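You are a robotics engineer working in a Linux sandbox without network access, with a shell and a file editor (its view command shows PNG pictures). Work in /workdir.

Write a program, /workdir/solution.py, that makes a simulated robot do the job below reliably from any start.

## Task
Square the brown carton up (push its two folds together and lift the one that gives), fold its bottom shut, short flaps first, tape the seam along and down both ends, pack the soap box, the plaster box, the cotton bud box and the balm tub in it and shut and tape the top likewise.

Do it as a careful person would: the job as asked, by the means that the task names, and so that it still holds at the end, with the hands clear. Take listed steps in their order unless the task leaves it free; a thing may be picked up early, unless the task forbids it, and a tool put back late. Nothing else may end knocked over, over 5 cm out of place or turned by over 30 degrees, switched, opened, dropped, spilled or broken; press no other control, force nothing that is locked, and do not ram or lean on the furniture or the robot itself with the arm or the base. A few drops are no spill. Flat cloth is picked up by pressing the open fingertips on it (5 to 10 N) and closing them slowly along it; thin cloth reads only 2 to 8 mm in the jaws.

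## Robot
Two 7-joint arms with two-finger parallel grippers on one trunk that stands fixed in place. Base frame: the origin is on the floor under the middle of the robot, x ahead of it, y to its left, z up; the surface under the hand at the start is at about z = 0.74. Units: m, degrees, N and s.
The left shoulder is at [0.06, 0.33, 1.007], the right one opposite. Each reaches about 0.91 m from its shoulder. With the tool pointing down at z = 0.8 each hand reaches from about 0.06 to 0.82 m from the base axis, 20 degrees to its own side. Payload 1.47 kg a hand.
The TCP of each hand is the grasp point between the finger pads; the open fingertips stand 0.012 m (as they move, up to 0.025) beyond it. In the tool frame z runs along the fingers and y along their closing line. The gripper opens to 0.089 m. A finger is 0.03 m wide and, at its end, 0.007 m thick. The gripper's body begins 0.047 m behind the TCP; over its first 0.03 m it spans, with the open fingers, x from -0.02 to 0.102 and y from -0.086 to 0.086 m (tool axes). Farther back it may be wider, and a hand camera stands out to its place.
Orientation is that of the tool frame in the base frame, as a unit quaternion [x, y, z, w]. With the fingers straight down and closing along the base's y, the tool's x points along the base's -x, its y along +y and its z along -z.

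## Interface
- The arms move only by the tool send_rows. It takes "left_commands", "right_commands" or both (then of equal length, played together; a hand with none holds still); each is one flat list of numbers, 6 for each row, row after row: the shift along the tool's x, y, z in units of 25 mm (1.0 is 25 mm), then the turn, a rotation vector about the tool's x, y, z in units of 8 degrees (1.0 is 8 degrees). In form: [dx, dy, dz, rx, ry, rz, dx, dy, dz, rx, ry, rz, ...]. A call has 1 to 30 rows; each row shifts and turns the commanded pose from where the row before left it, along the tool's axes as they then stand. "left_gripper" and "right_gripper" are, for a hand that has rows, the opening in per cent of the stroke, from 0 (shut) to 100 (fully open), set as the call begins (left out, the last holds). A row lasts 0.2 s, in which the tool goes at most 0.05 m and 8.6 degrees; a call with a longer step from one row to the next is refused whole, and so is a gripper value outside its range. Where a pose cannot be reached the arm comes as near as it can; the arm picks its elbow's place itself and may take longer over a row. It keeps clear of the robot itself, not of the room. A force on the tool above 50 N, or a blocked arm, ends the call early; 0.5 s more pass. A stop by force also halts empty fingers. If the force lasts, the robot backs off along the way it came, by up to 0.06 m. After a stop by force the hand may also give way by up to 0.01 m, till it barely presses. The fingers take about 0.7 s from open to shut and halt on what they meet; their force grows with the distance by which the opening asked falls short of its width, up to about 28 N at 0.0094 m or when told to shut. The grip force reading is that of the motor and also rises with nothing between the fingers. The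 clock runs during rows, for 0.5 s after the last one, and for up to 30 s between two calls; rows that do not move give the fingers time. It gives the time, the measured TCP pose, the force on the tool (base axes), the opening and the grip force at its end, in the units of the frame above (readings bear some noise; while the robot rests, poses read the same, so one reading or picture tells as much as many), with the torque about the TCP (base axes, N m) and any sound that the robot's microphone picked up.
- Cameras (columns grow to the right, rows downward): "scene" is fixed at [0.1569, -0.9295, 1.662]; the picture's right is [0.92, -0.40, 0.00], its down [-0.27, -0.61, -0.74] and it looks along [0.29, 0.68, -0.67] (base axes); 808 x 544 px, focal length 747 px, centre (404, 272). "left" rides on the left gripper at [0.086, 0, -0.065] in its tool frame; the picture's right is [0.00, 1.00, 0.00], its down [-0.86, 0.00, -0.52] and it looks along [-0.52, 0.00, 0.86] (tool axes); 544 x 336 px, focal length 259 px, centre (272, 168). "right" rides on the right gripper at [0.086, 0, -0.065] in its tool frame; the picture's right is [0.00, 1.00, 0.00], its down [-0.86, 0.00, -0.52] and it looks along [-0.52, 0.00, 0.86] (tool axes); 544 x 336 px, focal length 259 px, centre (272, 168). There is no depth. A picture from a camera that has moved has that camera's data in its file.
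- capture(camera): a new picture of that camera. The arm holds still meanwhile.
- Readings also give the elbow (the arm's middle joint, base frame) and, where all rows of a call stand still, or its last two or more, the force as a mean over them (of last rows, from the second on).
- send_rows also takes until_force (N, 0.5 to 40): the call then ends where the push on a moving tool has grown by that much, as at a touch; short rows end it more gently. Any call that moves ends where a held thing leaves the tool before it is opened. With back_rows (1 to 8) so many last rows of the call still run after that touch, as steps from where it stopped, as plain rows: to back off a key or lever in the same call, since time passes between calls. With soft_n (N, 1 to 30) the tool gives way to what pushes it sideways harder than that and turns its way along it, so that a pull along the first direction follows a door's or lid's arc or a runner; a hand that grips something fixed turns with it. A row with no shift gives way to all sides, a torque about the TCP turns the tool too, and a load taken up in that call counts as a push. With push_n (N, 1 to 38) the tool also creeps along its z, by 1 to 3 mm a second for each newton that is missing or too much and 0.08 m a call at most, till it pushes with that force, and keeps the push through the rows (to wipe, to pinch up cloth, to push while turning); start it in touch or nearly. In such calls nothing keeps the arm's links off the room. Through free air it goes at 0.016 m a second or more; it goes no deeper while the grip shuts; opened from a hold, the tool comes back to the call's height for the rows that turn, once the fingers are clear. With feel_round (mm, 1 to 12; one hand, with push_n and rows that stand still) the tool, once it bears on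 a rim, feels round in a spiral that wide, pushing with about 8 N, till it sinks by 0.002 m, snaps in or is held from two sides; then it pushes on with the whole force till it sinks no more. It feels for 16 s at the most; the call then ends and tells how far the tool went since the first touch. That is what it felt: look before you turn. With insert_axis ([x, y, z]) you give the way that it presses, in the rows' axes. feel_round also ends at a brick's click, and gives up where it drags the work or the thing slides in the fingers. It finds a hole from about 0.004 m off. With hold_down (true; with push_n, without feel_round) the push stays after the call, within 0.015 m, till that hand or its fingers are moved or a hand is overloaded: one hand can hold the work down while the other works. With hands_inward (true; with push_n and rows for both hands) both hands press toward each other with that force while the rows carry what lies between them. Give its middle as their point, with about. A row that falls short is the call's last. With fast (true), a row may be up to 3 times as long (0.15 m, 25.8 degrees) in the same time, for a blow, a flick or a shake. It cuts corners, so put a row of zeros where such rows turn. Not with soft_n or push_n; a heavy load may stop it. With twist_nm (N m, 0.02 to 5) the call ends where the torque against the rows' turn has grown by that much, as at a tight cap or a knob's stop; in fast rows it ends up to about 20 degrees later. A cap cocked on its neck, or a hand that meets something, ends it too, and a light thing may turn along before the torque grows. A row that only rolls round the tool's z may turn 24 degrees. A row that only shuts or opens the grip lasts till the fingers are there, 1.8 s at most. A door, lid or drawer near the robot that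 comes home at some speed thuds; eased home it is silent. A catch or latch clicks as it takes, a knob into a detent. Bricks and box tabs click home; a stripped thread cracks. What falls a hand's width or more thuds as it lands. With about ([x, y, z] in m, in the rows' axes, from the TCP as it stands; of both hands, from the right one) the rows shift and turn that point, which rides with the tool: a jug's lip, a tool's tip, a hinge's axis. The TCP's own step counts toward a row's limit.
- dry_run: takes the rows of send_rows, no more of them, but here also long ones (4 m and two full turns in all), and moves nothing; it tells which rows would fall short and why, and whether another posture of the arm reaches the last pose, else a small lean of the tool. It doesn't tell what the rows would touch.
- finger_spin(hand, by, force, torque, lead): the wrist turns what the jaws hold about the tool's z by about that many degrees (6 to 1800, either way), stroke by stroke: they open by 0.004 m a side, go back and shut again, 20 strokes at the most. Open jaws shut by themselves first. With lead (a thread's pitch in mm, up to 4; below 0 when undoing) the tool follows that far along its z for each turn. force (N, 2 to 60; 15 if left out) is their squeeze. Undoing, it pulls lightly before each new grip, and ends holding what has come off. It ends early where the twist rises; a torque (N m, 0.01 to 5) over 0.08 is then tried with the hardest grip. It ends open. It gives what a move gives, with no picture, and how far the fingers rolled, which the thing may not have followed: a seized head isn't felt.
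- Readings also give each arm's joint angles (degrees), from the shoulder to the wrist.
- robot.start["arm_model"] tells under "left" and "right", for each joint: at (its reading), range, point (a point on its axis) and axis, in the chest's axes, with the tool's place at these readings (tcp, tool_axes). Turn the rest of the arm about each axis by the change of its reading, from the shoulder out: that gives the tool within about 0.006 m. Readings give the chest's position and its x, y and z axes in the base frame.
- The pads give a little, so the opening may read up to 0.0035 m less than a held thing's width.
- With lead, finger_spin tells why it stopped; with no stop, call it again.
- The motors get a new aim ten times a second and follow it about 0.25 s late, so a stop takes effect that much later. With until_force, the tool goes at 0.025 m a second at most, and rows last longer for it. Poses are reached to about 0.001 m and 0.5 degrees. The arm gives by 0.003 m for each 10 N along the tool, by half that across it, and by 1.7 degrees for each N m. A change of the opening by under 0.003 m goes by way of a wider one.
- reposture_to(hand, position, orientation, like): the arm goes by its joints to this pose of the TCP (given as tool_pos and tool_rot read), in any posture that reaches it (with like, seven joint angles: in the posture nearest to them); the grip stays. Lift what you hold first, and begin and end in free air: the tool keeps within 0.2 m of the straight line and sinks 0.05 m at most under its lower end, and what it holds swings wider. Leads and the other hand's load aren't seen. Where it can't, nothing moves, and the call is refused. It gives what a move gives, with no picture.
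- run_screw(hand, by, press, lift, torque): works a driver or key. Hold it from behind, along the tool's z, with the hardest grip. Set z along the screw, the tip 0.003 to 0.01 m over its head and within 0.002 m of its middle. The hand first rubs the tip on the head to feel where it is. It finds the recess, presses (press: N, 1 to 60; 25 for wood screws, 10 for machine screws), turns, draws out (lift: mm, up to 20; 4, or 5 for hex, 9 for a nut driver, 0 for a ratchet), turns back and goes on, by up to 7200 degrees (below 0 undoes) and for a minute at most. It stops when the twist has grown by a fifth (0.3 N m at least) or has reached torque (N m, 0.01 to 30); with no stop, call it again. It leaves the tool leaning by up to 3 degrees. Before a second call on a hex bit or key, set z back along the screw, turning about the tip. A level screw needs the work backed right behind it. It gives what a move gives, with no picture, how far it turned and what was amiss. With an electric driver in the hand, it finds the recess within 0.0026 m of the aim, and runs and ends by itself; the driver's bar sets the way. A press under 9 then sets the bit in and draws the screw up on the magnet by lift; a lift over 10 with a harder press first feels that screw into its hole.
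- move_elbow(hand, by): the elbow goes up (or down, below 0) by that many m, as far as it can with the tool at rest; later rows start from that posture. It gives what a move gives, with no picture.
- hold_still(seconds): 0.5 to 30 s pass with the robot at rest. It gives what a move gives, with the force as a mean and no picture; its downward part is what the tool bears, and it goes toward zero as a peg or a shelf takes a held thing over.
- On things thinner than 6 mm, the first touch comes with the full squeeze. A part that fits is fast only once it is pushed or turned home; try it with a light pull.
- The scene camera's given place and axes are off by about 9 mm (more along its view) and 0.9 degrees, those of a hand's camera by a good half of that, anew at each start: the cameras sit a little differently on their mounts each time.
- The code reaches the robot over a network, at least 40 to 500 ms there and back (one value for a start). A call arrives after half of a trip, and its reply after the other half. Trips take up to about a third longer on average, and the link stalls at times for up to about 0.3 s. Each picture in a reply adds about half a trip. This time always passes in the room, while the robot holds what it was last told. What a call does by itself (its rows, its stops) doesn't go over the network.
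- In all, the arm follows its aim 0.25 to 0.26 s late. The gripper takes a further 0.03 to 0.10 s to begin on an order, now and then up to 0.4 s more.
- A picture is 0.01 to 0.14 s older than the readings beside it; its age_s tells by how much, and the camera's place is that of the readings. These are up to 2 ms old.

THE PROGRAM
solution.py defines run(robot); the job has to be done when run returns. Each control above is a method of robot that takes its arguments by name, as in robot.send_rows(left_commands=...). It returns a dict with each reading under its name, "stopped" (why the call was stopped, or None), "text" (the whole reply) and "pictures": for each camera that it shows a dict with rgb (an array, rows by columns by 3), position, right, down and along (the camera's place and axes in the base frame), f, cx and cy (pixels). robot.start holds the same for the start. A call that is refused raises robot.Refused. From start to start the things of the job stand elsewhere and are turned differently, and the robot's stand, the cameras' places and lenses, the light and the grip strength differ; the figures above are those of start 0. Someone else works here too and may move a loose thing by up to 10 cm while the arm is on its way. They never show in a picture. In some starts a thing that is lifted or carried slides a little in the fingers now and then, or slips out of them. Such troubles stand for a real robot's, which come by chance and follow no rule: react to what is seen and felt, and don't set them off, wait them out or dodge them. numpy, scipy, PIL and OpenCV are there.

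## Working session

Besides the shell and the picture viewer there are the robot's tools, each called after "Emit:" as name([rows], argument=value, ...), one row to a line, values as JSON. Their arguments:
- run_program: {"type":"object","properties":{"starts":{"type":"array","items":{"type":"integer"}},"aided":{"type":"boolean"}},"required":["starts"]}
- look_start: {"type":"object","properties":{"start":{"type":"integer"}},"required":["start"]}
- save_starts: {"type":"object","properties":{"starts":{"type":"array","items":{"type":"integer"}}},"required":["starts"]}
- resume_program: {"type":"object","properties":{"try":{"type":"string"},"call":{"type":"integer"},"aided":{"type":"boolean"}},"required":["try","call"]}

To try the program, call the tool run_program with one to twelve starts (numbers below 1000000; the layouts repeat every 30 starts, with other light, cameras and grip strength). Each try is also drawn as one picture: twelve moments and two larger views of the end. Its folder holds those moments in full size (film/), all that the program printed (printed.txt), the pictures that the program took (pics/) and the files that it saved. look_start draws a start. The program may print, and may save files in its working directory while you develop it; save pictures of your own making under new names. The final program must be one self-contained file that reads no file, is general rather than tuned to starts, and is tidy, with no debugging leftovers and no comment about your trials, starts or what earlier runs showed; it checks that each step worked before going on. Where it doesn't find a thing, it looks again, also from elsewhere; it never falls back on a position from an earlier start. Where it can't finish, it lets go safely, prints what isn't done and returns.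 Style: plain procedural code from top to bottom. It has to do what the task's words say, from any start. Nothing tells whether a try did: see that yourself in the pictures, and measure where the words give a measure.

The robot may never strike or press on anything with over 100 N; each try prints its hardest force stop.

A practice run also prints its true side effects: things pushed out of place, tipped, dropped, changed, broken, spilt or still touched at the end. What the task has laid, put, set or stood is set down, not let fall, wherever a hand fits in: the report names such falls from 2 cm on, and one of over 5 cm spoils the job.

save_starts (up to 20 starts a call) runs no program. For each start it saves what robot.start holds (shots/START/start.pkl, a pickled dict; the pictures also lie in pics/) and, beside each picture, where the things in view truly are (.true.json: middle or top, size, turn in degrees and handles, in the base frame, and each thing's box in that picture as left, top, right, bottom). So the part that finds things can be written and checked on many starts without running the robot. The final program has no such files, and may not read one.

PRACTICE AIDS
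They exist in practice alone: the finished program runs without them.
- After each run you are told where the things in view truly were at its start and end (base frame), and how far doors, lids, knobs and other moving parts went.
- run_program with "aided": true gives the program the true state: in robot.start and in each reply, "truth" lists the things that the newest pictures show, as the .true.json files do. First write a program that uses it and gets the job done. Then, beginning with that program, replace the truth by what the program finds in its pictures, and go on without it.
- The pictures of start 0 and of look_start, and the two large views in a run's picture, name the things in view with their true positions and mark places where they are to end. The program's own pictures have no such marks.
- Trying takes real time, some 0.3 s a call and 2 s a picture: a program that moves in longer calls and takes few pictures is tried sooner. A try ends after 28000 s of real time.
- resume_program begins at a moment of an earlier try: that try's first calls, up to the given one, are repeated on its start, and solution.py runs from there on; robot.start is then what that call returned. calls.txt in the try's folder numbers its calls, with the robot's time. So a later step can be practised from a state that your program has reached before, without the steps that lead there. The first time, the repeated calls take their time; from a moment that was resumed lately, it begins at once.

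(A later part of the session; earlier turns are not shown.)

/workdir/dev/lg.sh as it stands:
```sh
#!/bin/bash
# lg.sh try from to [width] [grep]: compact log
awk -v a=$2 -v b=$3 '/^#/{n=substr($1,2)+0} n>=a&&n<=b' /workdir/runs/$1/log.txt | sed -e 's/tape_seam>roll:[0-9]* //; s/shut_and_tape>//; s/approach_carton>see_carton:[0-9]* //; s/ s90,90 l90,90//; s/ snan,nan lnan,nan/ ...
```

Emit:
run_program(starts=[68,66,53,34], aided=true)

```text
start 68: the program ran to its end; ended at 1206 s after 629 calls; force stops 0; side effects: none; picture: runs/055_start68/film.png
truly, at the start (base frame, m): brown carton middle [0.421, -0.055, 0.742], turned -90.0 degrees; soap box middle [0.374, 0.255, 0.761], turned -90.0 degrees; brown carton inside top [0.376, -0.055, 0.818], turned -90.0 degrees; plaster box middle [0.374, 0.165, 0.759], turned -90.0 degrees; cotton bud box middle [0.496, 0.255, 0.763], turned -90.0 degrees; balm tub middle [0.496, 0.165, 0.762], turned -90.0 degrees; brown carton back wall middle [0.421, -0.205, 0.751], turned to 178.0 degrees (shut 90.0, open 0.0); brown carton back top flap middle [0.51, -0.205, 0.751], turned to 0.0 degrees (shut 90.0, open 0.0); brown carton right wall middle [0.421, -0.24, 0.744], turned to 2.0 degrees (shut 90.0, open 0.0); brown carton back bottom flap middle [0.332, -0.205, 0.751], turned to 0.0 degrees (shut 90.0, open 0.0); brown carton right top flap middle [0.506, -0.24, 0.744], turned to -0.0 degrees (shut 90.0, open 0.0); brown carton left wall middle [0.421, -0.02, 0.748], turned to 2.0 degrees (shut 90.0, open 0.0); brown carton front top flap middle [0.51, -0.055, 0.742], turned to 0.0 degrees (shut 90.0, open 0.0); goods board middle [0.436, 0.21, 0.744], turned -90.0 degrees; brown carton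 left top flap middle [0.506, -0.02, 0.748], turned to 0.0 degrees (shut 90.0, open 0.0); brown carton right bottom flap middle [0.336, -0.24, 0.744], turned to -0.0 degrees (shut 90.0, open 0.0)
truly, at the end (base frame, m): brown carton middle [0.488, -0.093, 0.792], turned -95.0 degrees; brown carton right top flap middle [0.406, -0.161, 0.841], turned to 90.0 degrees (shut 90.0, open 0.0); brown carton left top flap middle [0.419, -0.014, 0.841], turned to 90.0 degrees (shut 90.0, open 0.0); brown carton right wall middle [0.403, -0.199, 0.795], turned to 89.1 degrees (shut 90.0, open 0.0); brown carton left wall middle [0.42, 0.024, 0.795], turned to 89.1 degrees (shut 90.0, open 0.0); goods board middle [0.436, 0.21, 0.744], turned -90.0 degrees; red tape gun middle [0.423, -0.45, 0.769], turned -3.0 degrees; brown carton back top flap middle [0.374, -0.086, 0.846], turned to 90.3 degrees (shut 90.0, open 0.0); brown carton front top flap middle [0.451, -0.09, 0.844], turned to 90.3 degrees (shut 90.0, open 0.0); brown carton back wall middle [0.335, -0.083, 0.797], turned to 90.9 degrees (shut 90.0, open 0.0); brown carton back bottom flap middle [0.371, -0.086, 0.744], turned to 88.3 degrees (shut 90.0, open 0.0); leaflet middle [0.713, -0.127, 0.873], turned -87.0 degrees
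truly, parts that move: brown carton back wall turns from 90 (shut) to 0 (open) degrees: 178 at the start, 45 to 178 on the way, 90.9 at the end; brown carton back top flap turns from 90 (shut) to 0 (open) degrees: 0 at the start, -2.5 to 90.3 on the way, 90.3 at the end; brown carton right wall turns from 90 (shut) to 0 (open) degrees: 2 at the start, 2 to 135 on the way, 89.1 at the end; brown carton back bottom flap turns from 90 (shut) to 0 (open) degrees: 0 at the start, -0.6 to 90.3 on the way, 88.3 at the end; brown carton right top flap turns from 90 (shut) to 0 (open) degrees: -0 at the start, -0 to 139.7 on the way, 90 at the end; brown carton left wall turns from 90 (shut) to 0 (open) degrees: 2 at the start, 2 to 135 on the way, 89.1 at the end; brown carton front top flap turns from 90 (shut) to 0 (open) degrees: 0 at the start, -4.1 to 90.3 on the way, 90.3 at the end; brown carton left top flap turns from 90 (shut) to 0 (open) degrees: 0 at the start, 0 to 138.8 on the way, 90 at the end
#200 Trouble: the tape does not run in one piece from end wall to end wall
calls 629

start 66: the program ran to its end; ended at 1012 s after 483 calls; force stops 0; side effects: none; picture: runs/055_start66/film.png
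truly, at the start (base frame, m): brown carton middle [0.471, -0.055, 0.742], turned -90.0 degrees; soap box middle [0.424, 0.255, 0.761], turned -90.0 degrees; brown carton inside top [0.426, -0.055, 0.818], turned -90.0 degrees; plaster box middle [0.424, 0.165, 0.759], turned -90.0 degrees; cotton bud box middle [0.546, 0.255, 0.763], turned -90.0 degrees; balm tub middle [0.546, 0.165, 0.762], turned -90.0 degrees; brown carton back wall middle [0.471, -0.205, 0.751], turned to 178.0 degrees (shut 90.0, open 0.0); brown carton back bottom flap middle [0.382, -0.205, 0.751], turned to 0.0 degrees (shut 90.0, open 0.0); brown carton left wall middle [0.471, -0.02, 0.748], turned to 2.0 degrees (shut 90.0, open 0.0); brown carton front bottom flap middle [0.382, -0.055, 0.742], turned to 0.0 degrees (shut 90.0, open 0.0); brown carton left bottom flap middle [0.386, -0.02, 0.748], turned to 0.0 degrees (shut 90.0, open 0.0); brown carton right wall middle [0.471, -0.24, 0.744], turned to 2.0 degrees (shut 90.0, open 0.0); brown carton back top flap middle [0.56, -0.205, 0.751], turned to 0.0 degrees (shut 90.0, open 0.0); brown carton right bottom flap middle [0.386, -0.24, 0.744], turned to -0.0 degrees (shut 90.0, open 0.0); brown carton front top flap middle [0.56, -0.055, 0.742], turned to 0.0 degrees (shut 90.0, open 0.0); goods board middle [0.486, 0.21, 0.744], turned -90.0 degrees
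truly, at the end (base frame, m): brown carton middle [0.492, -0.098, 0.792], turned -96.0 degrees; brown carton right top flap middle [0.407, -0.164, 0.839], turned to 90.0 degrees (shut 90.0, open 0.0); brown carton left top flap middle [0.423, -0.018, 0.839], turned to 90.0 degrees (shut 90.0, open 0.0); brown carton right wall middle [0.404, -0.202, 0.792], turned to 89.7 degrees (shut 90.0, open 0.0); brown carton left wall middle [0.426, 0.02, 0.792], turned to 89.7 degrees (shut 90.0, open 0.0); goods board middle [0.486, 0.21, 0.744], turned -90.0 degrees; brown carton back top flap middle [0.377, -0.087, 0.843], turned to 90.3 degrees (shut 90.0, open 0.0); brown carton front top flap middle [0.454, -0.094, 0.843], turned to 90.3 degrees (shut 90.0, open 0.0); brown carton back wall middle [0.339, -0.083, 0.792], turned to 90.3 degrees (shut 90.0, open 0.0); red tape gun middle [0.523, -0.478, 0.769], turned 16.0 degrees
truly, parts that move: brown carton back wall turns from 90 (shut) to 0 (open) degrees: 178 at the start, 45 to 178 on the way, 90.3 at the end; brown carton back bottom flap turns from 90 (shut) to 0 (open) degrees: 0 at the start, 0 to 90.3 on the way, 90 at the end; brown carton left wall turns from 90 (shut) to 0 (open) degrees: 2 at the start, 2 to 135 on the way, 89.7 at the end; brown carton front bottom flap turns from 90 (shut) to 0 (open) degrees: 0 at the start, 0 to 90.3 on the way, 90 at the end; brown carton left bottom flap turns from 90 (shut) to 0 (open) degrees: 0 at the start, 0 to 142 on the way, 89.7 at the end; brown carton right wall turns from 90 (shut) to 0 (open) degrees: 2 at the start, 2 to 135 on the way, 89.7 at the end; brown carton back top flap turns from 90 (shut) to 0 (open) degrees: 0 at the start, -3.6 to 90.3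 on the way, 90.3 at the end; brown carton right bottom flap turns from 90 (shut) to 0 (open) degrees: -0 at the start, -0 to 144 on the way, 89.7 at the end
calls 483

start 53: the program ran to its end; ended at 1223 s after 641 calls; force stops 0; side effects: none; picture: runs/055_start53/film.png
truly, at the start (base frame, m): brown carton middle [0.568, -0.004, 0.742], turned -89.0 degrees; soap box middle [0.751, 0.345, 0.761], turned 99.0 degrees; brown carton inside top [0.523, -0.005, 0.818], turned -89.0 degrees; plaster box middle [0.737, 0.434, 0.759], turned 99.0 degrees; cotton bud box middle [0.631, 0.325, 0.763], turned 99.0 degrees; balm tub middle [0.616, 0.414, 0.762], turned 99.0 degrees; brown carton front bottom flap middle [0.479, -0.006, 0.742], turned to 0.0 degrees (shut 90.0, open 0.0); brown carton left bottom flap middle [0.483, 0.03, 0.748], turned to 0.0 degrees (shut 90.0, open 0.0); brown carton back bottom flap middle [0.481, -0.156, 0.751], turned to 0.0 degrees (shut 90.0, open 0.0); brown carton left wall middle [0.567, 0.031, 0.748], turned to 2.0 degrees (shut 90.0, open 0.0); brown carton back wall middle [0.57, -0.154, 0.751], turned to 178.0 degrees (shut 90.0, open 0.0); brown carton right bottom flap middle [0.486, -0.191, 0.744], turned to -0.0 degrees (shut 90.0, open 0.0); brown carton right wall middle [0.571, -0.19, 0.744], turned to 2.0 degrees (shut 90.0, open 0.0); brown carton front top flap middle [0.657, -0.003, 0.742], turned to 0.0 degrees (shut 90.0, open 0.0); brown carton left top flap middle [0.652, 0.032, 0.748], turned to 0.0 degrees (shut 90.0, open 0.0); brown carton back top flap middle [0.659, -0.153, 0.751], turned to 0.0 degrees (shut 90.0, open 0.0)
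truly, at the end (base frame, m): brown carton middle [0.575, -0.102, 0.792], turned -95.0 degrees; brown carton right top flap middle [0.492, -0.169, 0.839], turned to 90.0 degrees (shut 90.0, open 0.0); brown carton left top flap middle [0.505, -0.022, 0.839], turned to 90.0 degrees (shut 90.0, open 0.0); brown carton right wall middle [0.488, -0.207, 0.792], turned to 89.8 degrees (shut 90.0, open 0.0); brown carton left wall middle [0.508, 0.016, 0.792], turned to 89.8 degrees (shut 90.0, open 0.0); brown carton back top flap middle [0.46, -0.093, 0.843], turned to 90.3 degrees (shut 90.0, open 0.0); brown carton front top flap middle [0.537, -0.099, 0.843], turned to 90.3 degrees (shut 90.0, open 0.0); red tape gun middle [0.587, -0.43, 0.769], turned 7.0 degrees; brown carton back wall middle [0.422, -0.089, 0.792], turned to 90.2 degrees (shut 90.0, open 0.0); goods board middle [0.683, 0.379, 0.744], turned 99.0 degrees
truly, parts that move: brown carton front bottom flap turns from 90 (shut) to 0 (open) degrees: 0 at the start, 0 to 90.3 on the way, 90 at the end; brown carton left bottom flap turns from 90 (shut) to 0 (open) degrees: 0 at the start, 0 to 140.8 on the way, 89.7 at the end; brown carton back bottom flap turns from 90 (shut) to 0 (open) degrees: 0 at the start, 0 to 90.3 on the way, 90 at the end; brown carton left wall turns from 90 (shut) to 0 (open) degrees: 2 at the start, 2 to 135 on the way, 89.8 at the end; brown carton back wall turns from 90 (shut) to 0 (open) degrees: 178 at the start, 45 to 178 on the way, 90.2 at the end; brown carton right bottom flap turns from 90 (shut) to 0 (open) degrees: -0 at the start, -0 to 142.6 on the way, 89.7 at the end; brown carton right wall turns from 90 (shut) to 0 (open) degrees: 2 at the start, 2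 to 135 on the way, 89.8 at the end; brown carton front top flap turns from 90 (shut) to 0 (open) degrees: 0 at the start, -2.5 to 90.3 on the way, 90.3 at the end
#237 Trouble: a thing slipped out of the left hand
#242 Trouble: a pose is out of reach
#513 Trouble: the tape does not run in one piece from end wall to end wall
calls 641

start 34: the program ran to its end; ended at 1126 s after 560 calls; force stops 0; side effects: none; picture: runs/055_start34/film.png
truly, at the start (base frame, m): brown carton middle [0.571, -0.055, 0.742], turned -90.0 degrees; soap box middle [0.522, 0.261, 0.761], turned -91.0 degrees; brown carton inside top [0.526, -0.055, 0.818], turned -90.0 degrees; plaster box middle [0.52, 0.171, 0.759], turned -91.0 degrees; cotton bud box middle [0.644, 0.259, 0.763], turned -91.0 degrees; balm tub middle [0.642, 0.169, 0.762], turned -91.0 degrees; brown carton back bottom flap middle [0.482, -0.205, 0.751], turned to 0.0 degrees (shut 90.0, open 0.0); brown carton front bottom flap middle [0.482, -0.055, 0.742], turned to 0.0 degrees (shut 90.0, open 0.0); brown carton left bottom flap middle [0.486, -0.02, 0.748], turned to 0.0 degrees (shut 90.0, open 0.0); brown carton back wall middle [0.571, -0.205, 0.751], turned to 178.0 degrees (shut 90.0, open 0.0); brown carton left wall middle [0.571, -0.02, 0.748], turned to 2.0 degrees (shut 90.0, open 0.0); brown carton back top flap middle [0.66, -0.205, 0.751], turned to 0.0 degrees (shut 90.0, open 0.0); brown carton front top flap middle [0.66, -0.055, 0.742], turned to 0.0 degrees (shut 90.0, open 0.0); brown carton left top flap middle [0.656, -0.02, 0.748], turned to 0.0 degrees (shut 90.0, open 0.0); goods board middle [0.583, 0.215, 0.744], turned -91.0 degrees; red tape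 gun middle [0.621, -0.47, 0.769], turned 13.0 degrees
truly, at the end (base frame, m): brown carton middle [0.565, -0.098, 0.792], turned -93.0 degrees; brown carton left top flap middle [0.492, -0.02, 0.839], turned to 90.0 degrees (shut 90.0, open 0.0); brown carton right top flap middle [0.484, -0.167, 0.839], turned to 90.0 degrees (shut 90.0, open 0.0); brown carton left wall middle [0.494, 0.018, 0.792], turned to 89.7 degrees (shut 90.0, open 0.0); brown carton right wall middle [0.482, -0.205, 0.792], turned to 89.7 degrees (shut 90.0, open 0.0); goods board middle [0.583, 0.215, 0.744], turned -91.0 degrees; brown carton back top flap middle [0.45, -0.092, 0.843], turned to 90.3 degrees (shut 90.0, open 0.0); brown carton front top flap middle [0.527, -0.096, 0.843], turned to 90.3 degrees (shut 90.0, open 0.0); brown carton back wall middle [0.411, -0.09, 0.792], turned to 90.3 degrees (shut 90.0, open 0.0)
truly, parts that move: brown carton back bottom flap turns from 90 (shut) to 0 (open) degrees: 0 at the start, 0 to 90.3 on the way, 90 at the end; brown carton front bottom flap turns from 90 (shut) to 0 (open) degrees: 0 at the start, 0 to 90.3 on the way, 90 at the end; brown carton left bottom flap turns from 90 (shut) to 0 (open) degrees: 0 at the start, 0 to 141.7 on the way, 89.7 at the end; brown carton back wall turns from 90 (shut) to 0 (open) degrees: 178 at the start, 45 to 178 on the way, 90.3 at the end; brown carton left wall turns from 90 (shut) to 0 (open) degrees: 2 at the start, 2 to 135 on the way, 89.7 at the end; brown carton back top flap turns from 90 (shut) to 0 (open) degrees: 0 at the start, -4.5 to 90.3 on the way, 90.3 at the end; brown carton front top flap turns from 90 (shut) to 0 (open) degrees: 0 at the start, -2.3 to 90.3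 on the way, 90.3 at the end; brown carton left top flap turns from 90 (shut) to 0 (open) degrees: 0 at the start, 0 to 137.5 on the way, 90 at the end
#181 Trouble: a thing slipped out of the right hand
#354 Trouble: a thing slipped out of the left hand
calls 560
```

```bash
cd /workdir; bash dev/lg.sh 055_start68 100 205 190
```

```text
#100 take_gun>lift_gun:899 PIC right =gun_in [438,-448,770] y-2 up0,0,10 q181
#101 lift_gun>touch:304 t239 L[399,-167,942] F[-2,2,11] w60 R[342,-462,826] F[0,0,0] w56
#102 lift_gun>touch:304 t241 L[399,-167,942] F[-1,1,11] w60 R[343,-462,787] F[1,0,0] w56
#103 take_gun>lift_gun:909 t243 L[399,-167,942] F[-2,2,11] w60 R[343,-462,787] F[0,-1,0] w22
#104 take_gun>lift_gun:914 t249 L[400,-167,942] F[-2,2,11] w60 R[491,-466,994] F[0,0,-4] w22 tap[539,-452,887] y-4 t67
#105 lift_gun>grip:260 t251 L[400,-167,942] F[-2,1,11] w60 R[491,-467,994] F[0,-1,-4] w22
#106 take_gun>lift_gun:916 t252 L[400,-167,942] F[-1,1,11] w61 R[494,-466,1034] F[-1,0,-5] w22 tap[542,-451,927] y-3 t67
#107 lift_gun>wait:264 t254 L[400,-167,942] F[-2,1,10] w61 R[494,-466,1034] F[-1,0,-5] w22
#108 lift_gun>see_held_gun:585 PIC right =see_he True roller -48,35,259 tau 101 grip -98,-16,2 q80
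#109 bring_gun>advance:299 t258 L[400,-167,942] F[-3,2,12] w61 R[430,-530,1160] F[0,0,-5] w22 tap[454,-439,1088] y76 t89
#110 bring_gun>advance:299 t260 L[400,-167,942] F[-1,2,11] w60 R[460,-354,1150] F[1,0,-4] w22 B[429,-137,866] y-13 W88 bo s90,90 l90,80 tap[485,-260,1084] y76 t89
#111 bring_gun>advance:299 t263 L[400,-167,942] F[-2,1,11] w60 R[510,-141,1172] F[0,0,-4] w22 tap[532,-56,1093] y76 t89
#112 bring_gun>advance:299 t264 L[400,-167,942] F[0,2,10] w60 R[484,-38,1160] F[0,0,-4] w22 tap[498,13,1054] y75 t89
#113 bring_gun>advance:299 t265 L[400,-167,942] F[-1,1,10] w60 R[467,22,1125] F[-1,0,-4] w22 tap[476,47,1010] y68 t89
#114 bring_gun>see_held_gun:585 PIC right =see_he True roller -45,36,256 tau 101 grip -94,-16,0 q70
#115 bring_gun>advance:299 t268 L[400,-167,942] F[0,2,11] w60 R[464,24,1121] F[0,1,-4] w22 B[429,-138,866] y-13 W88 bo s90,90 l90,80 tap[473,49,1006] y67 t89 b86 s-153 h-60 v2 f1.5 a85
#116 t270 L[400,-167,942] F[-1,2,11] w60 R[457,-2,1122] F[0,2,-5] w22 b86 s-126 h-59 v1 f1.0 a-4
#117 t272 L[400,-167,942] F[-1,1,10] w60 R[456,-6,1122] F[1,1,-3] w22 b86 s-124 h-59 v1 f2.8 a49
#118 t273 L[400,-167,942] F[-1,1,11] w60 R[454,-9,1122] F[1,2,-4] w22 b86 s-122 h-59 v0 f2.3 a12
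#119 t275 L[400,-167,942] F[-1,2,11] w60 R[453,-10,1122] F[1,2,-4] w22 b86 s-122 h-58 v-1 f3.0 a17
#120 t276 L[400,-167,942] F[0,1,10] w60 R[453,-13,1124] F[1,3,-5] w22 b86 s-121 h-57 v-1 f3.7 a-0
#121 t278 L[399,-167,942] F[0,0,11] w60 R[452,-14,1124] F[2,5,-3] w22 b86 s-120 h-57 v-1 f4.6 a23
#122 t279 L[399,-168,942] F[-1,0,11] w60 R[453,-16,1124] F[1,4,-4] w22 B[429,-139,866] y-13 W88 bo s90,90 l90,80 b86 s-119 h-57 v-1 f4.5 a13
#123 t280 L[399,-168,942] F[-1,0,10] w60 R[453,-18,1124] F[1,4,-4] w22 b86 s-118 h-57 v-1 f5.0 a10
#124 t282 L[399,-168,942] F[0,-1,10] w60 R[454,-20,1137] F[1,5,-4] w22 B[428,-139,866] y-13 W88 bo s90,90 l90,80 <rip> b86 s-118 h-44 v1 f5.4 a9
#125 t284 L[399,-168,942] F[-1,-1,10] w61 R[454,-20,1150] F[1,6,-5] w22 B[428,-140,866] y-13 W88 bo s90,90 l90,80 <rip> b86 s-117 h-31 v1 f5.1 a-5
#126 t286 L[398,-168,942] F[-2,-1,10] w61 R[453,-20,1163] F[0,6,-3] w22 <rip> b86 s-117 h-18 v1 f5.1 a17
#127 t287 L[398,-168,942] F[-1,0,11] w61 R[452,-21,1178] F[1,5,-2] w22 b86 s-116 h-3 v1 f5.7 a29
#128 t289 L[398,-168,942] F[-1,0,10] w61 R[450,-20,1182] F[1,3,-2] w22 b86 s-114 h1 v-1 f5.1 a37
#129 t290 L[398,-168,942] F[-1,-2,11] w61 R[451,-22,1184] F[1,5,-2] w22 b86 s-112 h3 v-1 f4.8 a37
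#130 t292 L[398,-168,942] F[-1,-1,10] w61 R[451,-23,1187] F[1,4,-1] w22 b86 s-110 h6 v-1 f5.0 a46
#131 t293 L[398,-168,942] F[-1,-1,11] w61 R[452,-24,1190] F[1,3,-2] w22 b86 s-107 h9 v0 f4.3 a48
#132 t294 L[398,-168,942] F[-1,-1,11] w61 R[452,-25,1190] F[1,4,-4] w22 b86 s-107 h9 v0 f3.2 a13
#133 t296 L[398,-168,942] F[-1,-2,10] w61 R[450,-28,1195] F[1,4,-3] w22 b86 s-106 h14 v-2 f4.9 a24
#134 t297 L[399,-168,942] F[-1,-2,9] w61 R[450,-30,1198] F[-1,5,-2] w22 b86 s-105 h17 v-2 f5.2 a35
#135 t299 L[398,-168,942] F[-2,-1,10] w61 R[451,-34,1200] F[0,0,-1] w22 B[428,-140,866] y-13 W88 bo s90,90 l90,83 b86 s-91 h19 v2 f3.5 a85
#136 t301 L[398,-168,942] F[-1,-1,10] w61 R[448,-44,1200] F[-1,0,-2] w22 B[428,-140,866] y-13 W87 bo s90,90 l90,83 b86 s-81 h19 v-1 f3.3 a85
#137 t302 L[398,-168,942] F[0,-2,10] w61 R[446,-55,1198] F[0,0,-2] w22 B[428,-140,866] y-13 W87 bo s90,90 l90,85 b86 s-69 h17 v1 f2.8 a87
#138 tape_seam:1038 t304 L[398,-165,946] F[-1,1,2] w60 B[427,-140,866] y-13 W87 bo s90,90 l88,85 tap[454,-29,1082] y73 t90 STOP row 4 (left hand): the held thing left the tool; the comman
#139 tape_seam:1038 t305 L[398,-165,945] F[-1,-1,2] w60 R[445,-56,1196] F[0,0,-2] w22 B[427,-140,866] y-13 W87 bo s90,90 l88,86
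#140 tape_seam:1038 t307 L[398,-164,962] F[1,0,0] w60 B[427,-139,866] y-13 W87 bo s90,90 l85,86
#141 tape_seam:1039 t308 L[282,-137,961] F[0,0,1] w60 b86 s-68 h16 v-1 f5.9 a86
#142 t312 R[428,-137,1191] F[0,1,0] w22 B[427,-139,866] y-13 W87 bo s90,90 l86,86 <rip, rip> b73 s-47 h14 v0 f4.6 a81
#143 t316 R[416,-189,1183] F[0,0,2] w22 <rip> b65 s-27 h14 v-0 f6.9 a89
#144 t319 R[403,-239,1169] F[0,1,3] w22 B[426,-139,866] y-13 W87 bo s90,90 l86,86 <rip> b58 s-10 h13 v-0 f7.9 a88
#145 t321 R[393,-283,1156] F[0,0,-1] w22 <rip> b52 s12 h13 v0 f4.3 a87
#146 t325 R[381,-332,1132] F[0,1,3] w22 <rip> b44 s31 h12 v-0 f7.4 a87
#147 t327 R[373,-372,1110] F[-1,0,2] w22 <rip> b37 s49 h12 v0 f7.3 a90
#148 t330 R[365,-410,1087] F[0,0,2] w22 <rip> b31 s69 h11 v1 f7.1 a89
#149 t333 R[356,-442,1067] F[0,1,-1] w22 <rip> b25 s89 h11 v0 f4.6 a74
#150 tape_seam:1045 t334 L[319,-46,960] F[0,0,1] w60 tap[384,-331,1037] y76 t90
#151 tape_seam:1046 t336 L[438,-74,962] F[0,0,-1] w59
#152 tape_seam:1047 t338 L[441,-76,946] F[-2,2,18] w61 B[429,-140,866] y-13 W87 bo s90,90 l86,86 b25 s90 h11 v3 f5.2 a92
#153 t340 L[441,-76,946] F[-3,1,18] w61 R[353,-446,1066] F[2,0,1] w22 <rip> b25 s93 h11 v1 f5.8 a82
#154 t341 L[441,-76,946] F[-3,2,17] w61 R[352,-450,1067] F[1,-1,1] w22 b25 s97 h11 v1 f5.7 a93
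#155 t342 L[441,-76,946] F[-2,0,18] w61 R[350,-453,1068] F[1,-1,0] w22 B[430,-140,866] y-13 W87 bo s90,90 l86,86 b25 s101 h11 v-1 f5.4 a94
#156 t344 L[441,-76,946] F[-1,0,18] w61 R[350,-457,1066] F[0,1,0] w22 b25 s104 h11 v-2 f5.5 a75
#157 t346 L[441,-76,946] F[-2,0,18] w61 R[350,-462,1066] F[0,-1,2] w22 b25 s109 h11 v-0 f6.9 a104
#158 t347 L[441,-76,946] F[-1,0,17] w61 R[349,-465,1067] F[-1,1,1] w22 b25 s112 h10 v-2 f4.8 a83
#159 t349 L[441,-76,946] F[0,1,17] w61 R[350,-472,1064] F[-1,-3,-2] w22 B[430,-140,866] y-13 W87 bo s90,90 l86,87 b25 s124 h1 v3 f4.5 a136
#160 t350 L[441,-76,946] F[-1,1,18] w61 R[347,-478,1058] F[0,0,-4] w22 b25 s130 h-5 v0 f1.2 a112
#161 t355 L[441,-76,946] F[-1,0,18] w61 R[338,-510,979] F[0,0,-3] w22 b8 s130 h-10 v-2 f1.1 a136
#162 t356 L[441,-76,946] F[-2,0,18] w61 R[341,-507,982] F[1,0,-4] w22 b8 s126 h-6 v-0 f0.8 a102
#163 t358 L[441,-76,946] F[-1,1,18] w61 R[341,-506,986] F[0,-3,-4] w22 b8 s125 h-4 v0 f3.4 a166
#164 t359 L[441,-76,946] F[-1,2,18] w61 R[341,-505,989] F[-2,-3,-3] w22 <rip> b8 s124 h1 v1 f3.8 a143
#165 t361 L[441,-76,946] F[-2,0,18] w61 R[342,-502,994] F[0,-1,-5] w22 b8 s122 h4 v0 f1.0 a157
#166 t362 L[441,-76,946] F[-1,0,18] w61 R[341,-501,996] F[-2,-4,-5] w22 <rip> b8 s121 h5 v-0 f4.2 a171
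#167 t364 L[442,-75,946] F[-1,3,18] w62 R[340,-503,981] F[-4,-11,1] w22 B[432,-138,866] y-13 W87 bo s90,90 l86,87 b8 s121 h-1 v1 f13.4 a148
#168 t366 L[442,-75,946] F[0,3,18] w62 R[340,-504,974] F[-4,-12,4] w22 b8 s121 h-3 v2 f16.0 a145
#169 t367 L[443,-74,946] F[0,3,18] w62 R[340,-505,962] F[-4,-12,5] w24 b8 s120 h-12 v2 f16.8 a141
#170 t369 L[443,-74,946] F[0,3,18] w62 R[339,-506,947] F[-3,-10,5] w26 b8 s121 h-25 v0 f15.0 a134
#171 t374 L[444,-73,945] F[0,6,19] w63 R[347,-469,1042] F[1,0,-4] w21 B[434,-133,866] y-13 W87 bo s90,90 l86,87 b25 s120 h-18 v-2 f0.8 a95
#172 t378 L[444,-73,945] F[0,6,19] w63 R[360,-420,1103] F[-1,-4,-5] w21 <rip> b40 s114 h-11 v-2 f3.4 a162
#173 t380 L[444,-73,945] F[0,6,18] w63 R[366,-400,1120] F[0,-4,-4] w22 b45 s113 h-10 v0 f4.3 a172
#174 t382 L[443,-73,945] F[0,5,18] w63 R[369,-380,1133] F[-2,-3,-5] w23 B[434,-133,866] y-12 W87 bo s90,90 l86,87 b50 s113 h-9 v-1 f3.6 a176
#175 t384 L[443,-73,945] F[-1,5,18] w63 R[375,-359,1145] F[0,-4,-3] w23 b55 s110 h-9 v-1 f4.0 a160
#176 t386 L[443,-73,945] F[0,5,18] w63 R[375,-364,1144] F[-1,-2,-5] w22 B[434,-133,866] y-13 W87 bo s90,90 l86,87 b55 s112 h-8 v0 f1.6 a164
#177 tape_seam:1068 t388 L[443,-73,945] F[0,5,18] w63 R[370,-393,1143] F[0,0,-4] w22 B[434,-133,866] y-12 W87 bo s90,90 l86,87 tap[390,-315,1059] y75 t89
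#178 tape_seam:1069 t389 L[443,-73,945] F[0,4,18] w63 R[353,-450,1120] F[-1,0,-4] w22 tap[374,-373,1035] y75 t89
#179 tape_seam:1070 t391 L[437,-75,949] F[1,0,0] w60 R[353,-450,1120] F[0,0,-3] w22 B[430,-133,866] y-12 W87 bo s90,90 l86,87 STOP row 6 (left hand): the held thing left the tool; the comman
#180 tape_seam:1070 t392 R[354,-450,1121] F[0,0,-4] w22
#181 tape_seam:1070 t393 L[436,-75,962] F[0,0,1] w60 R[354,-450,1121] F[1,0,-5] w22
#182 tape_seam:1073 t397 L[437,-75,1013] F[0,-1,0] w60 R[354,-450,1121] F[0,0,-3] w22
#183 tape_seam:1074 t398 L[462,-2,1020] F[0,1,-1] w60 R[354,-451,1121] F[-1,0,-4] w22
#184 return_gun:941 t401 R[466,-464,1046] F[0,0,-4] w22 tap[526,-449,948] y-2 t59 <snap>
#185 return_gun>see_held_gun:585 PIC right =see_he True roller -47,34,257 tau 101 grip -95,-16,2 q84
#186 return_gun:943 t402 R[466,-465,1012] F[0,1,-4] w22 tap[526,-450,914] y-2 t59
#187 return_gun:944 t404 R[467,-465,981] F[1,0,-4] w22 tap[527,-450,883] y-2 t59
#188 return_gun:945 t410 R[334,-462,808] F[0,0,-1] w22 B[430,-134,866] y-12 W87 bo s90,90 l86,87 tap[434,-449,780] y-2 t5
#189 return_gun:946 t412 R[332,-462,791] F[0,-1,-2] w22 tap[433,-447,770] y-2 t1
#190 release>grip:260 t414 R[332,-462,791] F[1,0,1] w56
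#191 return_gun:948 t415 R[331,-461,862] F[1,0,0] w56
#192 return_gun:949 PIC right =gun_in [434,-448,770] y-2 up0,0,10 q175
#193 return_gun>rise:288 t417 R[333,-460,1000] F[0,0,0] w56 B[430,-133,866] y-12 W87 bo s90,90 l86,87
#194 approach_carton>swing:276 t419 L[457,42,1000] F[0,-1,0] w60 q38,6,-15,107,29,76,-60
#195 approach_carton>swing:276 t421 L[481,82,1000] F[0,1,1] w60 q28,3,-19,119,56,74,-119
#196 approach_carton>swing:276 t423 R[339,-399,1000] F[0,0,-1] w56 q-27,-28,-4,139,20,83,-73 B[430,-134,866] y-12 W87 bo s90,90 l86,87
#197 approach_carton>swing:276 t425 R[379,-359,1000] F[1,0,0] w56 q-32,-20,-6,141,44,87,-128
#198 approach_carton:626 t427 L[480,83,972] F[0,1,0] w60 R[379,-360,971] F[0,0,0] w56
#199 PIC left
#200 PIC right =carton B[431,-135,866] y-12 W88 bo f90,90,90,90 q188 =taped True q[51, 39, 29, 16, 11, 9, 10] =taped False q[31, 0] !! Trouble: the tape does not run in one piece from end wa
#201 let_go:1200 t430 R[372,-386,993] F[0,-1,-1] w56
#202 let_go:1200 t431 L[487,110,994] F[0,-1,-1] w60
#203 let_go>rise:288 t432 L[488,110,1000] F[-1,0,1] w60
#204 let_go>rise:288 t433 L[488,109,1060] F[0,0,0] w60 R[371,-385,1059] F[0,0,2] w56
#205 look_down>swing:276 t435 L[425,101,1060] F[0,0,0] w60 q29,-9,-10,115,25,79,-53
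```

View /workdir/runs/055_start68/film.png

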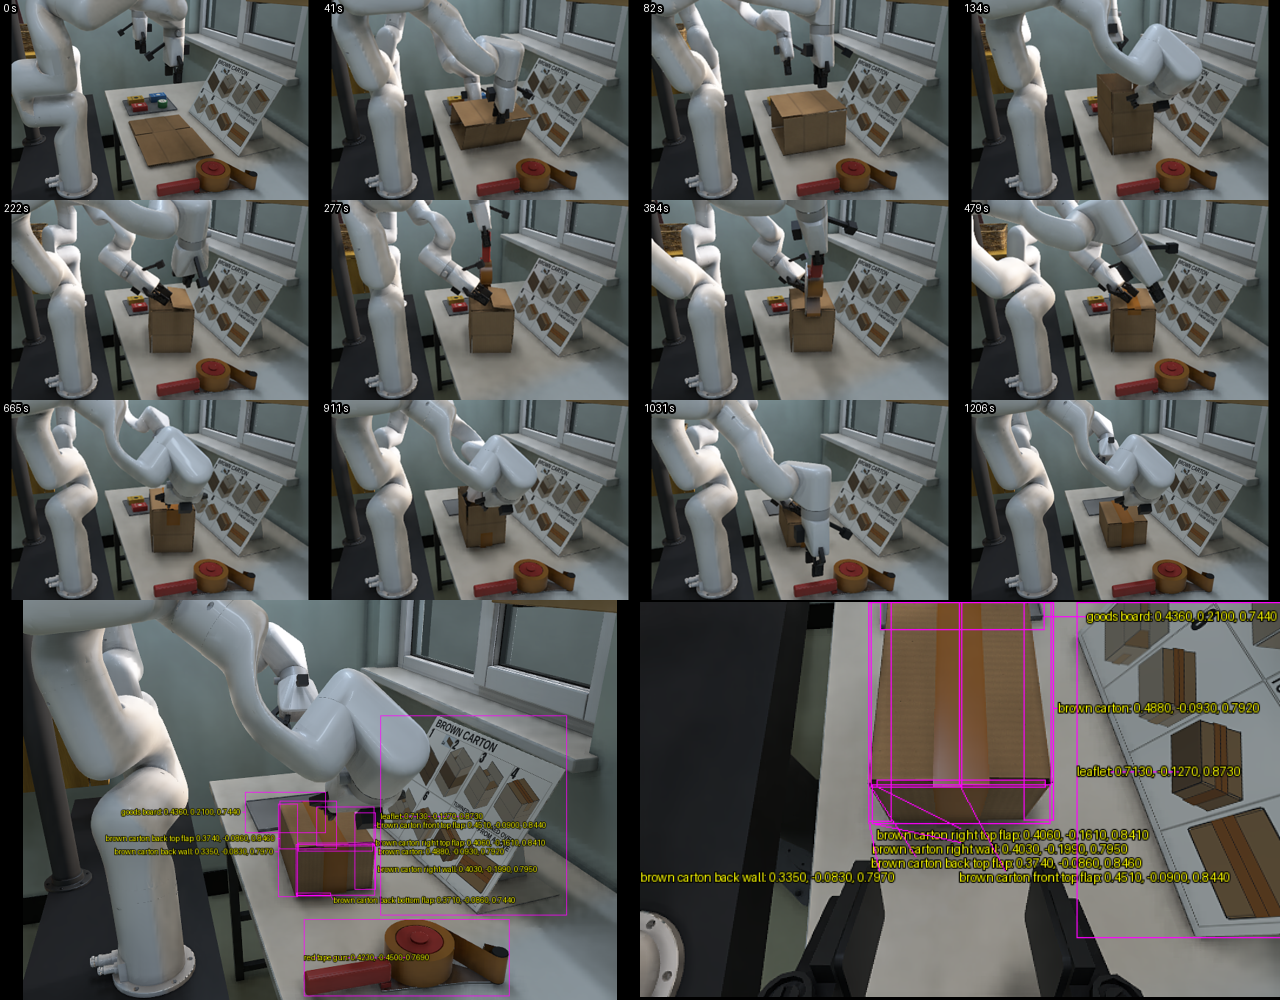

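```bash
cd /workdir; bash dev/lg.sh 055_start68 62 99 230; for s in 66 53 34; do echo == $s; bash dev/lg.sh 055_start$s 1 700 200 'fold_long_flaps:|see_carton:.*' | grep -v "^$" | head -0; grep -E "fold_long_flaps" runs/055_start$s/log.txt | grep -E "B\[" | sed -e 's/shut_and_tape>//' | cut -c1-190; done
```

```text
#62 approach_carton>swing:276 t136 R[403,-344,1009] F[-1,1,-1] w60 q-8,-12,-17,128,33,88,-79
#63 approach_carton>swing:276 t138 R[403,-329,1021] F[-1,0,0] w60 q-7,-16,-12,128,27,86,-26
#64 approach_carton>swing:276 t140 R[404,-315,1038] F[1,0,0] w60 q-6,-21,-6,128,21,83,28
#65 approach_carton>swing:276 t142 R[408,-300,1058] F[-1,1,0] w60 q-5,-25,0,127,15,80,82
#66 approach_work>approach_carton:626 t144 L[405,28,1058] F[0,-1,0] w0 R[408,-300,1057] F[0,-1,0] w0
#67 PIC left
#68 PIC right =carton B[405,-136,866] y1 W83 bo f3,1,-1,-0 q222
#69 fold_short_flaps>touch:304 t149 L[406,24,988] F[0,0,-1] w0 R[406,-294,990] F[0,0,-1] w0
#70 fold_short_flaps:812 t150 L[404,-1,988] F[1,1,0] w0 R[407,-269,989] F[1,0,-1] w0 B[405,-135,866] y1 W85 bo s1,1 l0,0
#71 fold_short_flaps:813 t156 L[404,-68,898] F[0,-2,1] w0 R[405,-204,899] F[1,4,1] w0 B[405,-136,866] y-1 W87 bo s142,140 l0,-1
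#72 fold_short_flaps>wait:264 t187 L[404,-67,897] F[0,-3,1] w0 R[405,-204,899] F[0,3,0] w0 B[405,-136,866] y-1 W87 bo s143,140 l0,-1
#73 fold_short_flaps:815 t190 L[404,-49,962] F[-1,0,-1] w0 R[407,-222,961] F[0,0,1] w0 B[405,-137,866] y-1 W88 bo s87,85 l0,-1
#74 fold_short_flaps:816 t192 L[405,-41,1041] F[1,0,0] w0 R[406,-231,1042] F[-1,0,0] w0 B[405,-136,866] y-1 W88 bo s87,85 l0,-1
#75 fold_short_flaps>approach_carton:626 t193 L[403,26,1056] F[0,1,0] w0 R[405,-300,1057] F[0,1,0] w0
#76 PIC left
#77 PIC right =carton B[404,-137,866] y-1 W86 bo f86,86,0,-1 q218
#78 fold_long_flaps>swing:276 t199 R[504,-277,1090] F[0,0,-1] w0 q-3,-13,-3,115,29,74,75
#79 fold_long_flaps>swing:276 t200 L[370,7,1061] F[0,1,1] w0 q52,-21,2,130,-24,54,103
#80 fold_long_flaps>swing:276 t202 L[276,-66,1093] F[0,0,0] w0 q70,-31,2,143,-60,40,83
#81 approach_work>approach_carton:626 t204 L[276,-187,1052] F[-1,0,0] w0 R[506,-228,1061] F[0,0,0] w0
#82 PIC left
#83 PIC right =carton B[406,-138,866] y-1 W88 bo f86,86,0,-1 q238
#84 fold_long_flaps>touch:304 t209 L[279,-188,983] F[-1,0,0] w0 R[508,-228,989] F[0,0,0] w0
#85 fold_long_flaps:857 t210 L[298,-188,984] F[-1,-1,0] w0 R[488,-228,990] F[1,-1,1] w0 B[402,-136,866] y-2 W88 bo s87,85 l2,3
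#86 fold_long_flaps:858 t215 L[375,-189,946] F[-3,1,6] w0 R[428,-227,947] F[3,-1,5] w0 B[425,-141,866] y-13 W90 bo s90,90 l88,90
#87 fold_long_flaps:861 t216 L[381,-179,951] F[-2,-2,3] w20 R[427,-227,947] F[0,-1,6] w0 B[426,-137,866] y-13 W88 bo s90,90 l83,90
#88 fold_long_flaps:861 t217 L[388,-170,951] F[-1,-1,3] w43 R[427,-227,947] F[2,0,6] w0 B[426,-137,866] y-13 W87 bo s90,90 l84,90
#89 fold_long_flaps:861 t218 L[393,-164,950] F[-2,-2,4] w60 R[427,-227,947] F[0,-1,7] w0 B[426,-136,866] y-13 W87 bo s90,90 l83,90
#90 fold_long_flaps:862 t220 L[398,-166,942] F[-3,2,11] w61 R[428,-227,947] F[3,1,6] w0 B[428,-137,866] y-13 W88 bo
#91 fold_long_flaps:864 t221 L[399,-166,942] F[-2,2,12] w61 R[426,-228,964] F[0,-1,1] w0 B[429,-137,866] y-13 W88 bo s90,90 l90,81
#92 fold_long_flaps:865 t222 L[399,-166,942] F[-1,2,10] w61 R[426,-318,1053] F[-1,0,1] w0
#93 fold_long_flaps>see_carton:513 PIC right =carton B[430,-139,866] y-13 W88 bo f90,90,90,90 q94
#94 look_down>swing:276 t225 L[399,-166,942] F[-2,2,11] w61 R[452,-387,1054] F[1,1,0] w0 q-12,-29,-5,136,21,58,19
#95 look_down>swing:276 t227 L[399,-166,942] F[-2,1,10] w61 R[462,-456,1060] F[1,-1,0] w0 q-21,-32,-1,143,16,42,-31
#96 look_down>grip:260 t229 L[399,-166,942] F[-2,2,10] w60 R[462,-456,1060] F[-1,1,0] w89
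#97 take_gun>look_down:638 PIC right =gun_in [439,-448,770] y-2 up0,0,10 q141
#98 take_gun>lift_gun:897 t231 L[399,-166,942] F[-2,1,11] w60 R[341,-462,987] F[0,-1,0] w56
#99 lift_gun>touch:304 t237 L[399,-167,942] F[-1,2,10] w60 R[341,-461,856] F[0,0,0] w56

== 66
#89 fold_long_flaps:857 t228 L[300,-186,984] F[-2,-1,-1] w0 R[490,-226,989] F[1,-0,-1] w0 B[404,-135,866] y-1 W90 bo s86,87 l3,3
#90 fold_long_flaps:858 t233 L[378,-189,946] F[-2,-0,5] w0 R[431,-226,947] F[2,0,5] w0 B[417,-139,866] y-8 W92 bo s90,90 l90,90
#91 fold_long_flaps:861 t234 L[384,-177,951] F[-2,-1,3] w20 R[430,-226,947] F[2,-1,6] w0 B[418,-133,866] y-8 W88 bo s90,90 l84,90
#92 fold_long_flaps:861 t235 L[389,-169,951] F[-2,-1,3] w41 R[430,-225,947] F[1,0,5] w0 B[418,-132,866] y-8 W87 bo s90,90 l84,90
#93 fold_long_flaps:861 t236 L[395,-161,948] F[-1,-1,4] w60 R[430,-225,947] F[0,-0,6] w0 B[418,-132,866] y-8 W87 bo s90,90 l85,90
#94 fold_long_flaps:862 t237 L[400,-164,942] F[-4,4,11] w60 R[431,-225,947] F[3,-1,4] w0 B[420,-132,866] y-8 W88 bo s90,90 l90,90
#95 fold_long_flaps:864 t239 L[401,-164,942] F[-1,3,11] w61 R[429,-226,963] F[-0,0,-0] w0 B[421,-133,866] y-8 W88 bo s90,90 l90,90
#96 fold_long_flaps:865 t241 L[401,-164,942] F[-2,2,12] w61 R[428,-318,1053] F[-1,1,0] w0 B[422,-133,866] y-8 W88 bo s90,90 l90,90
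#377 fold_long_flaps:857 t804 L[299,-138,910] F[-1,-0,-0] w0 R[487,-182,918] F[3,-2,2] w0 B[405,-86,792] y-4 W88 up s83,83 l3,2 soa[451,-130,762] y-3 t0 pla[376,-134,760] y-2 t0 bud[456,-46,
#378 fold_long_flaps:858 t809 L[375,-141,872] F[-3,0,5] w0 R[428,-180,873] F[2,-1,6] w0 B[413,-89,792] y-6 W90 up s90,90 l90,88 soa[458,-136,762] y-6 t0 pla[385,-134,760] y-6 t0 bud[463,-52,
#379 fold_long_flaps:861 t810 L[382,-131,879] F[-2,-2,4] w20 R[428,-179,873] F[2,-1,4] w0 B[414,-89,792] y-6 W90 up s90,90 l90,82
#380 fold_long_flaps:861 t811 L[388,-121,877] F[0,-1,3] w41 R[428,-179,873] F[1,-1,5] w0 B[414,-88,792] y-6 W90 up s90,90 l90,84
#382 fold_long_flaps:862 t813 L[398,-117,868] F[-4,5,14] w62 R[427,-179,872] F[2,-0,4] w0 B[413,-89,792] y-6 W90 up s90,90 l90,90
#383 fold_long_flaps:864 t815 L[399,-117,868] F[-5,4,13] w61 R[426,-179,891] F[-0,-0,-0] w0 B[414,-89,792] y-6 W90 up s90,90 l90,90
== 53
#89 fold_long_flaps:857 t210 L[377,-182,982] F[-0,0,-0] w0 R[570,-217,991] F[1,-1,1] w0 B[482,-133,866] y-1 W89 bo s85,86 l2,2
#90 fold_long_flaps:858 t215 L[454,-182,945] F[-3,0,6] w0 R[509,-219,948] F[2,-0,5] w0 B[494,-137,866] y-9 W90 bo s90,90 l89,89
#91 fold_long_flaps:861 t216 L[460,-171,952] F[-2,-2,2] w20 R[508,-219,947] F[1,-0,6] w0 B[494,-134,866] y-9 W88 bo s90,90 l84,90
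#92 fold_long_flaps:861 t217 L[466,-162,951] F[-1,-2,4] w41 R[508,-219,947] F[1,0,5] w0 B[494,-133,866] y-9 W87 bo s90,90 l84,90
#94 fold_long_flaps:862 t219 L[477,-156,942] F[-4,3,11] w61 R[508,-219,947] F[2,-1,4] w0 B[497,-133,866] y-9 W87 bo s90,90 l90,90
#95 fold_long_flaps:864 t220 L[478,-157,942] F[-2,2,12] w60 R[505,-220,963] F[-0,-1,0] w0 B[498,-134,866] y-9 W87 bo s90,90 l90,90
#394 fold_long_flaps>swing:276 t773 R[583,-227,1017] F[0,-0,1] w0 q9,3,-8,111,32,60,76 B[483,-86,792] y-2 W88 up s83,82 l-1,-1
#395 fold_long_flaps>swing:276 t774 L[484,82,1022] F[0,0,0] w0 q34,-15,2,134,-32,38,97 B[484,-85,792] y-2 W88 up s83,82 l-1,-1
#401 fold_long_flaps:857 t784 L[376,-131,908] F[-2,1,0] w0 R[566,-175,916] F[3,-0,1] w0 B[482,-85,792] y-3 W88 up s83,82 l3,2 pla[453,-128,760] y176 t0
#402 fold_long_flaps:858 t788 L[452,-136,873] F[-3,-1,5] w0 R[504,-174,874] F[2,-1,4] w0 B[494,-91,792] y-5 W90 up s90,90 l90,88 soa[539,-141,762] y175 t0 pla[467,-132,760] y172 t0 bud[542,-
#403 fold_long_flaps:861 t789 L[458,-124,880] F[-1,-1,2] w20 R[503,-173,873] F[2,-1,4] w0 B[494,-91,792] y-5 W90 up s90,90 l90,81
#404 fold_long_flaps:861 t791 L[464,-116,878] F[-1,-1,3] w41 R[503,-173,873] F[2,-0,5] w0 B[494,-90,792] y-5 W90 up s90,90 l90,81
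#405 fold_long_flaps:861 t792 L[470,-108,877] F[-2,-1,3] w61 R[503,-173,873] F[2,-1,4] w0 B[494,-90,792] y-5 W90 up s90,90 l90,82
#406 fold_long_flaps:862 t793 L[475,-112,868] F[-5,3,12] w61 R[503,-173,873] F[2,-0,4] w0 B[494,-90,792] y-5 W90 up s90,90 l90,90
#407 fold_long_flaps:864 t795 L[476,-112,868] F[-4,2,11] w61 R[502,-173,890] F[-1,-0,0] w0 B[494,-91,792] y-5 W90 up s90,90 l90,90
#540 fold_long_flaps:865 t1040 L[488,-115,868] F[-4,4,13] w61 R[505,-270,978] F[1,0,-0] w0 B[497,-92,792] y-5 W90 up s90,90 l90,90
== 34
#90 fold_long_flaps:857 t221 L[375,-184,983] F[-1,0,-1] w0 R[564,-224,991] F[2,0,1] w0 B[479,-134,866] y-2 W88 bo s86,86 l3,3
#91 fold_long_flaps:858 t225 L[452,-184,945] F[-2,-0,5] w0 R[504,-223,948] F[2,2,6] w0 B[491,-136,866] y-10 W90 bo s90,90 l90,89
#92 fold_long_flaps:861 t226 L[458,-173,950] F[-2,-2,2] w20 R[504,-223,947] F[1,0,6] w0 B[491,-133,866] y-10 W87 bo s90,90 l85,90
#93 fold_long_flaps:861 t227 L[464,-165,950] F[-1,-3,4] w40 R[504,-223,947] F[1,0,5] w0 B[491,-133,866] y-10 W87 bo s90,90 l86,90
#94 fold_long_flaps:861 t229 L[472,-155,948] F[0,1,2] w60 R[503,-223,947] F[-0,1,5] w0 B[491,-133,866] y-10 W88 bo s90,90 l85,90
#95 fold_long_flaps:862 t230 L[475,-158,942] F[-4,6,12] w62 R[504,-223,947] F[2,0,4] w0 B[493,-133,866] y-10 W88 bo s90,90 l90,90
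#96 fold_long_flaps:864 t232 L[476,-159,942] F[-1,3,12] w62 R[503,-223,963] F[0,0,0] w0 B[494,-133,866] y-10 W88 bo s90,90 l90,90
#97 fold_long_flaps:865 t233 L[476,-159,942] F[-1,4,12] w62 R[502,-313,1051] F[0,0,-0] w0 B[494,-133,866] y-10 W87 bo s90,90 l90,90
#98 fold_long_flaps>see_carton:513 PIC right B[494,-134,866] y-10 W87 bo s90,90 l90,90
#451 fold_long_flaps:857 t919 L[374,-137,911] F[-2,1,1] w0 R[563,-180,918] F[4,-1,-1] w0 B[480,-88,792] y-3 W88 up s83,83 l3,2 soa[525,-131,762] y-3 t0 pla[453,-134,760] y-2 t0 bal[459,-44,7
#452 fold_long_flaps:858 t924 L[451,-140,872] F[-2,0,4] w0 R[503,-178,874] F[3,-0,5] w0 B[487,-92,792] y-3 W90 up s90,90 l89,89 soa[533,-137,762] y-3 t0 pla[462,-137,760] y-4 t0 bud[531,-48,
#453 fold_long_flaps:861 t925 L[457,-128,877] F[0,-2,2] w20 R[503,-178,874] F[3,-1,5] w0 B[487,-92,792] y-3 W90 up s90,90 l89,84
#454 fold_long_flaps:861 t926 L[463,-119,877] F[-2,-0,3] w41 R[503,-178,873] F[3,-1,4] w0 B[487,-92,792] y-3 W90 up s90,90 l90,84
#455 fold_long_flaps:861 t927 L[470,-112,876] F[-0,-1,3] w60 R[503,-178,873] F[2,-1,5] w0 B[487,-92,792] y-3 W90 up s90,90 l90,82
#456 fold_long_flaps:862 t928 L[474,-114,868] F[-6,4,13] w61 R[502,-177,873] F[2,-1,4] w0 B[487,-92,792] y-3 W90 up s90,90 l90,90
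```

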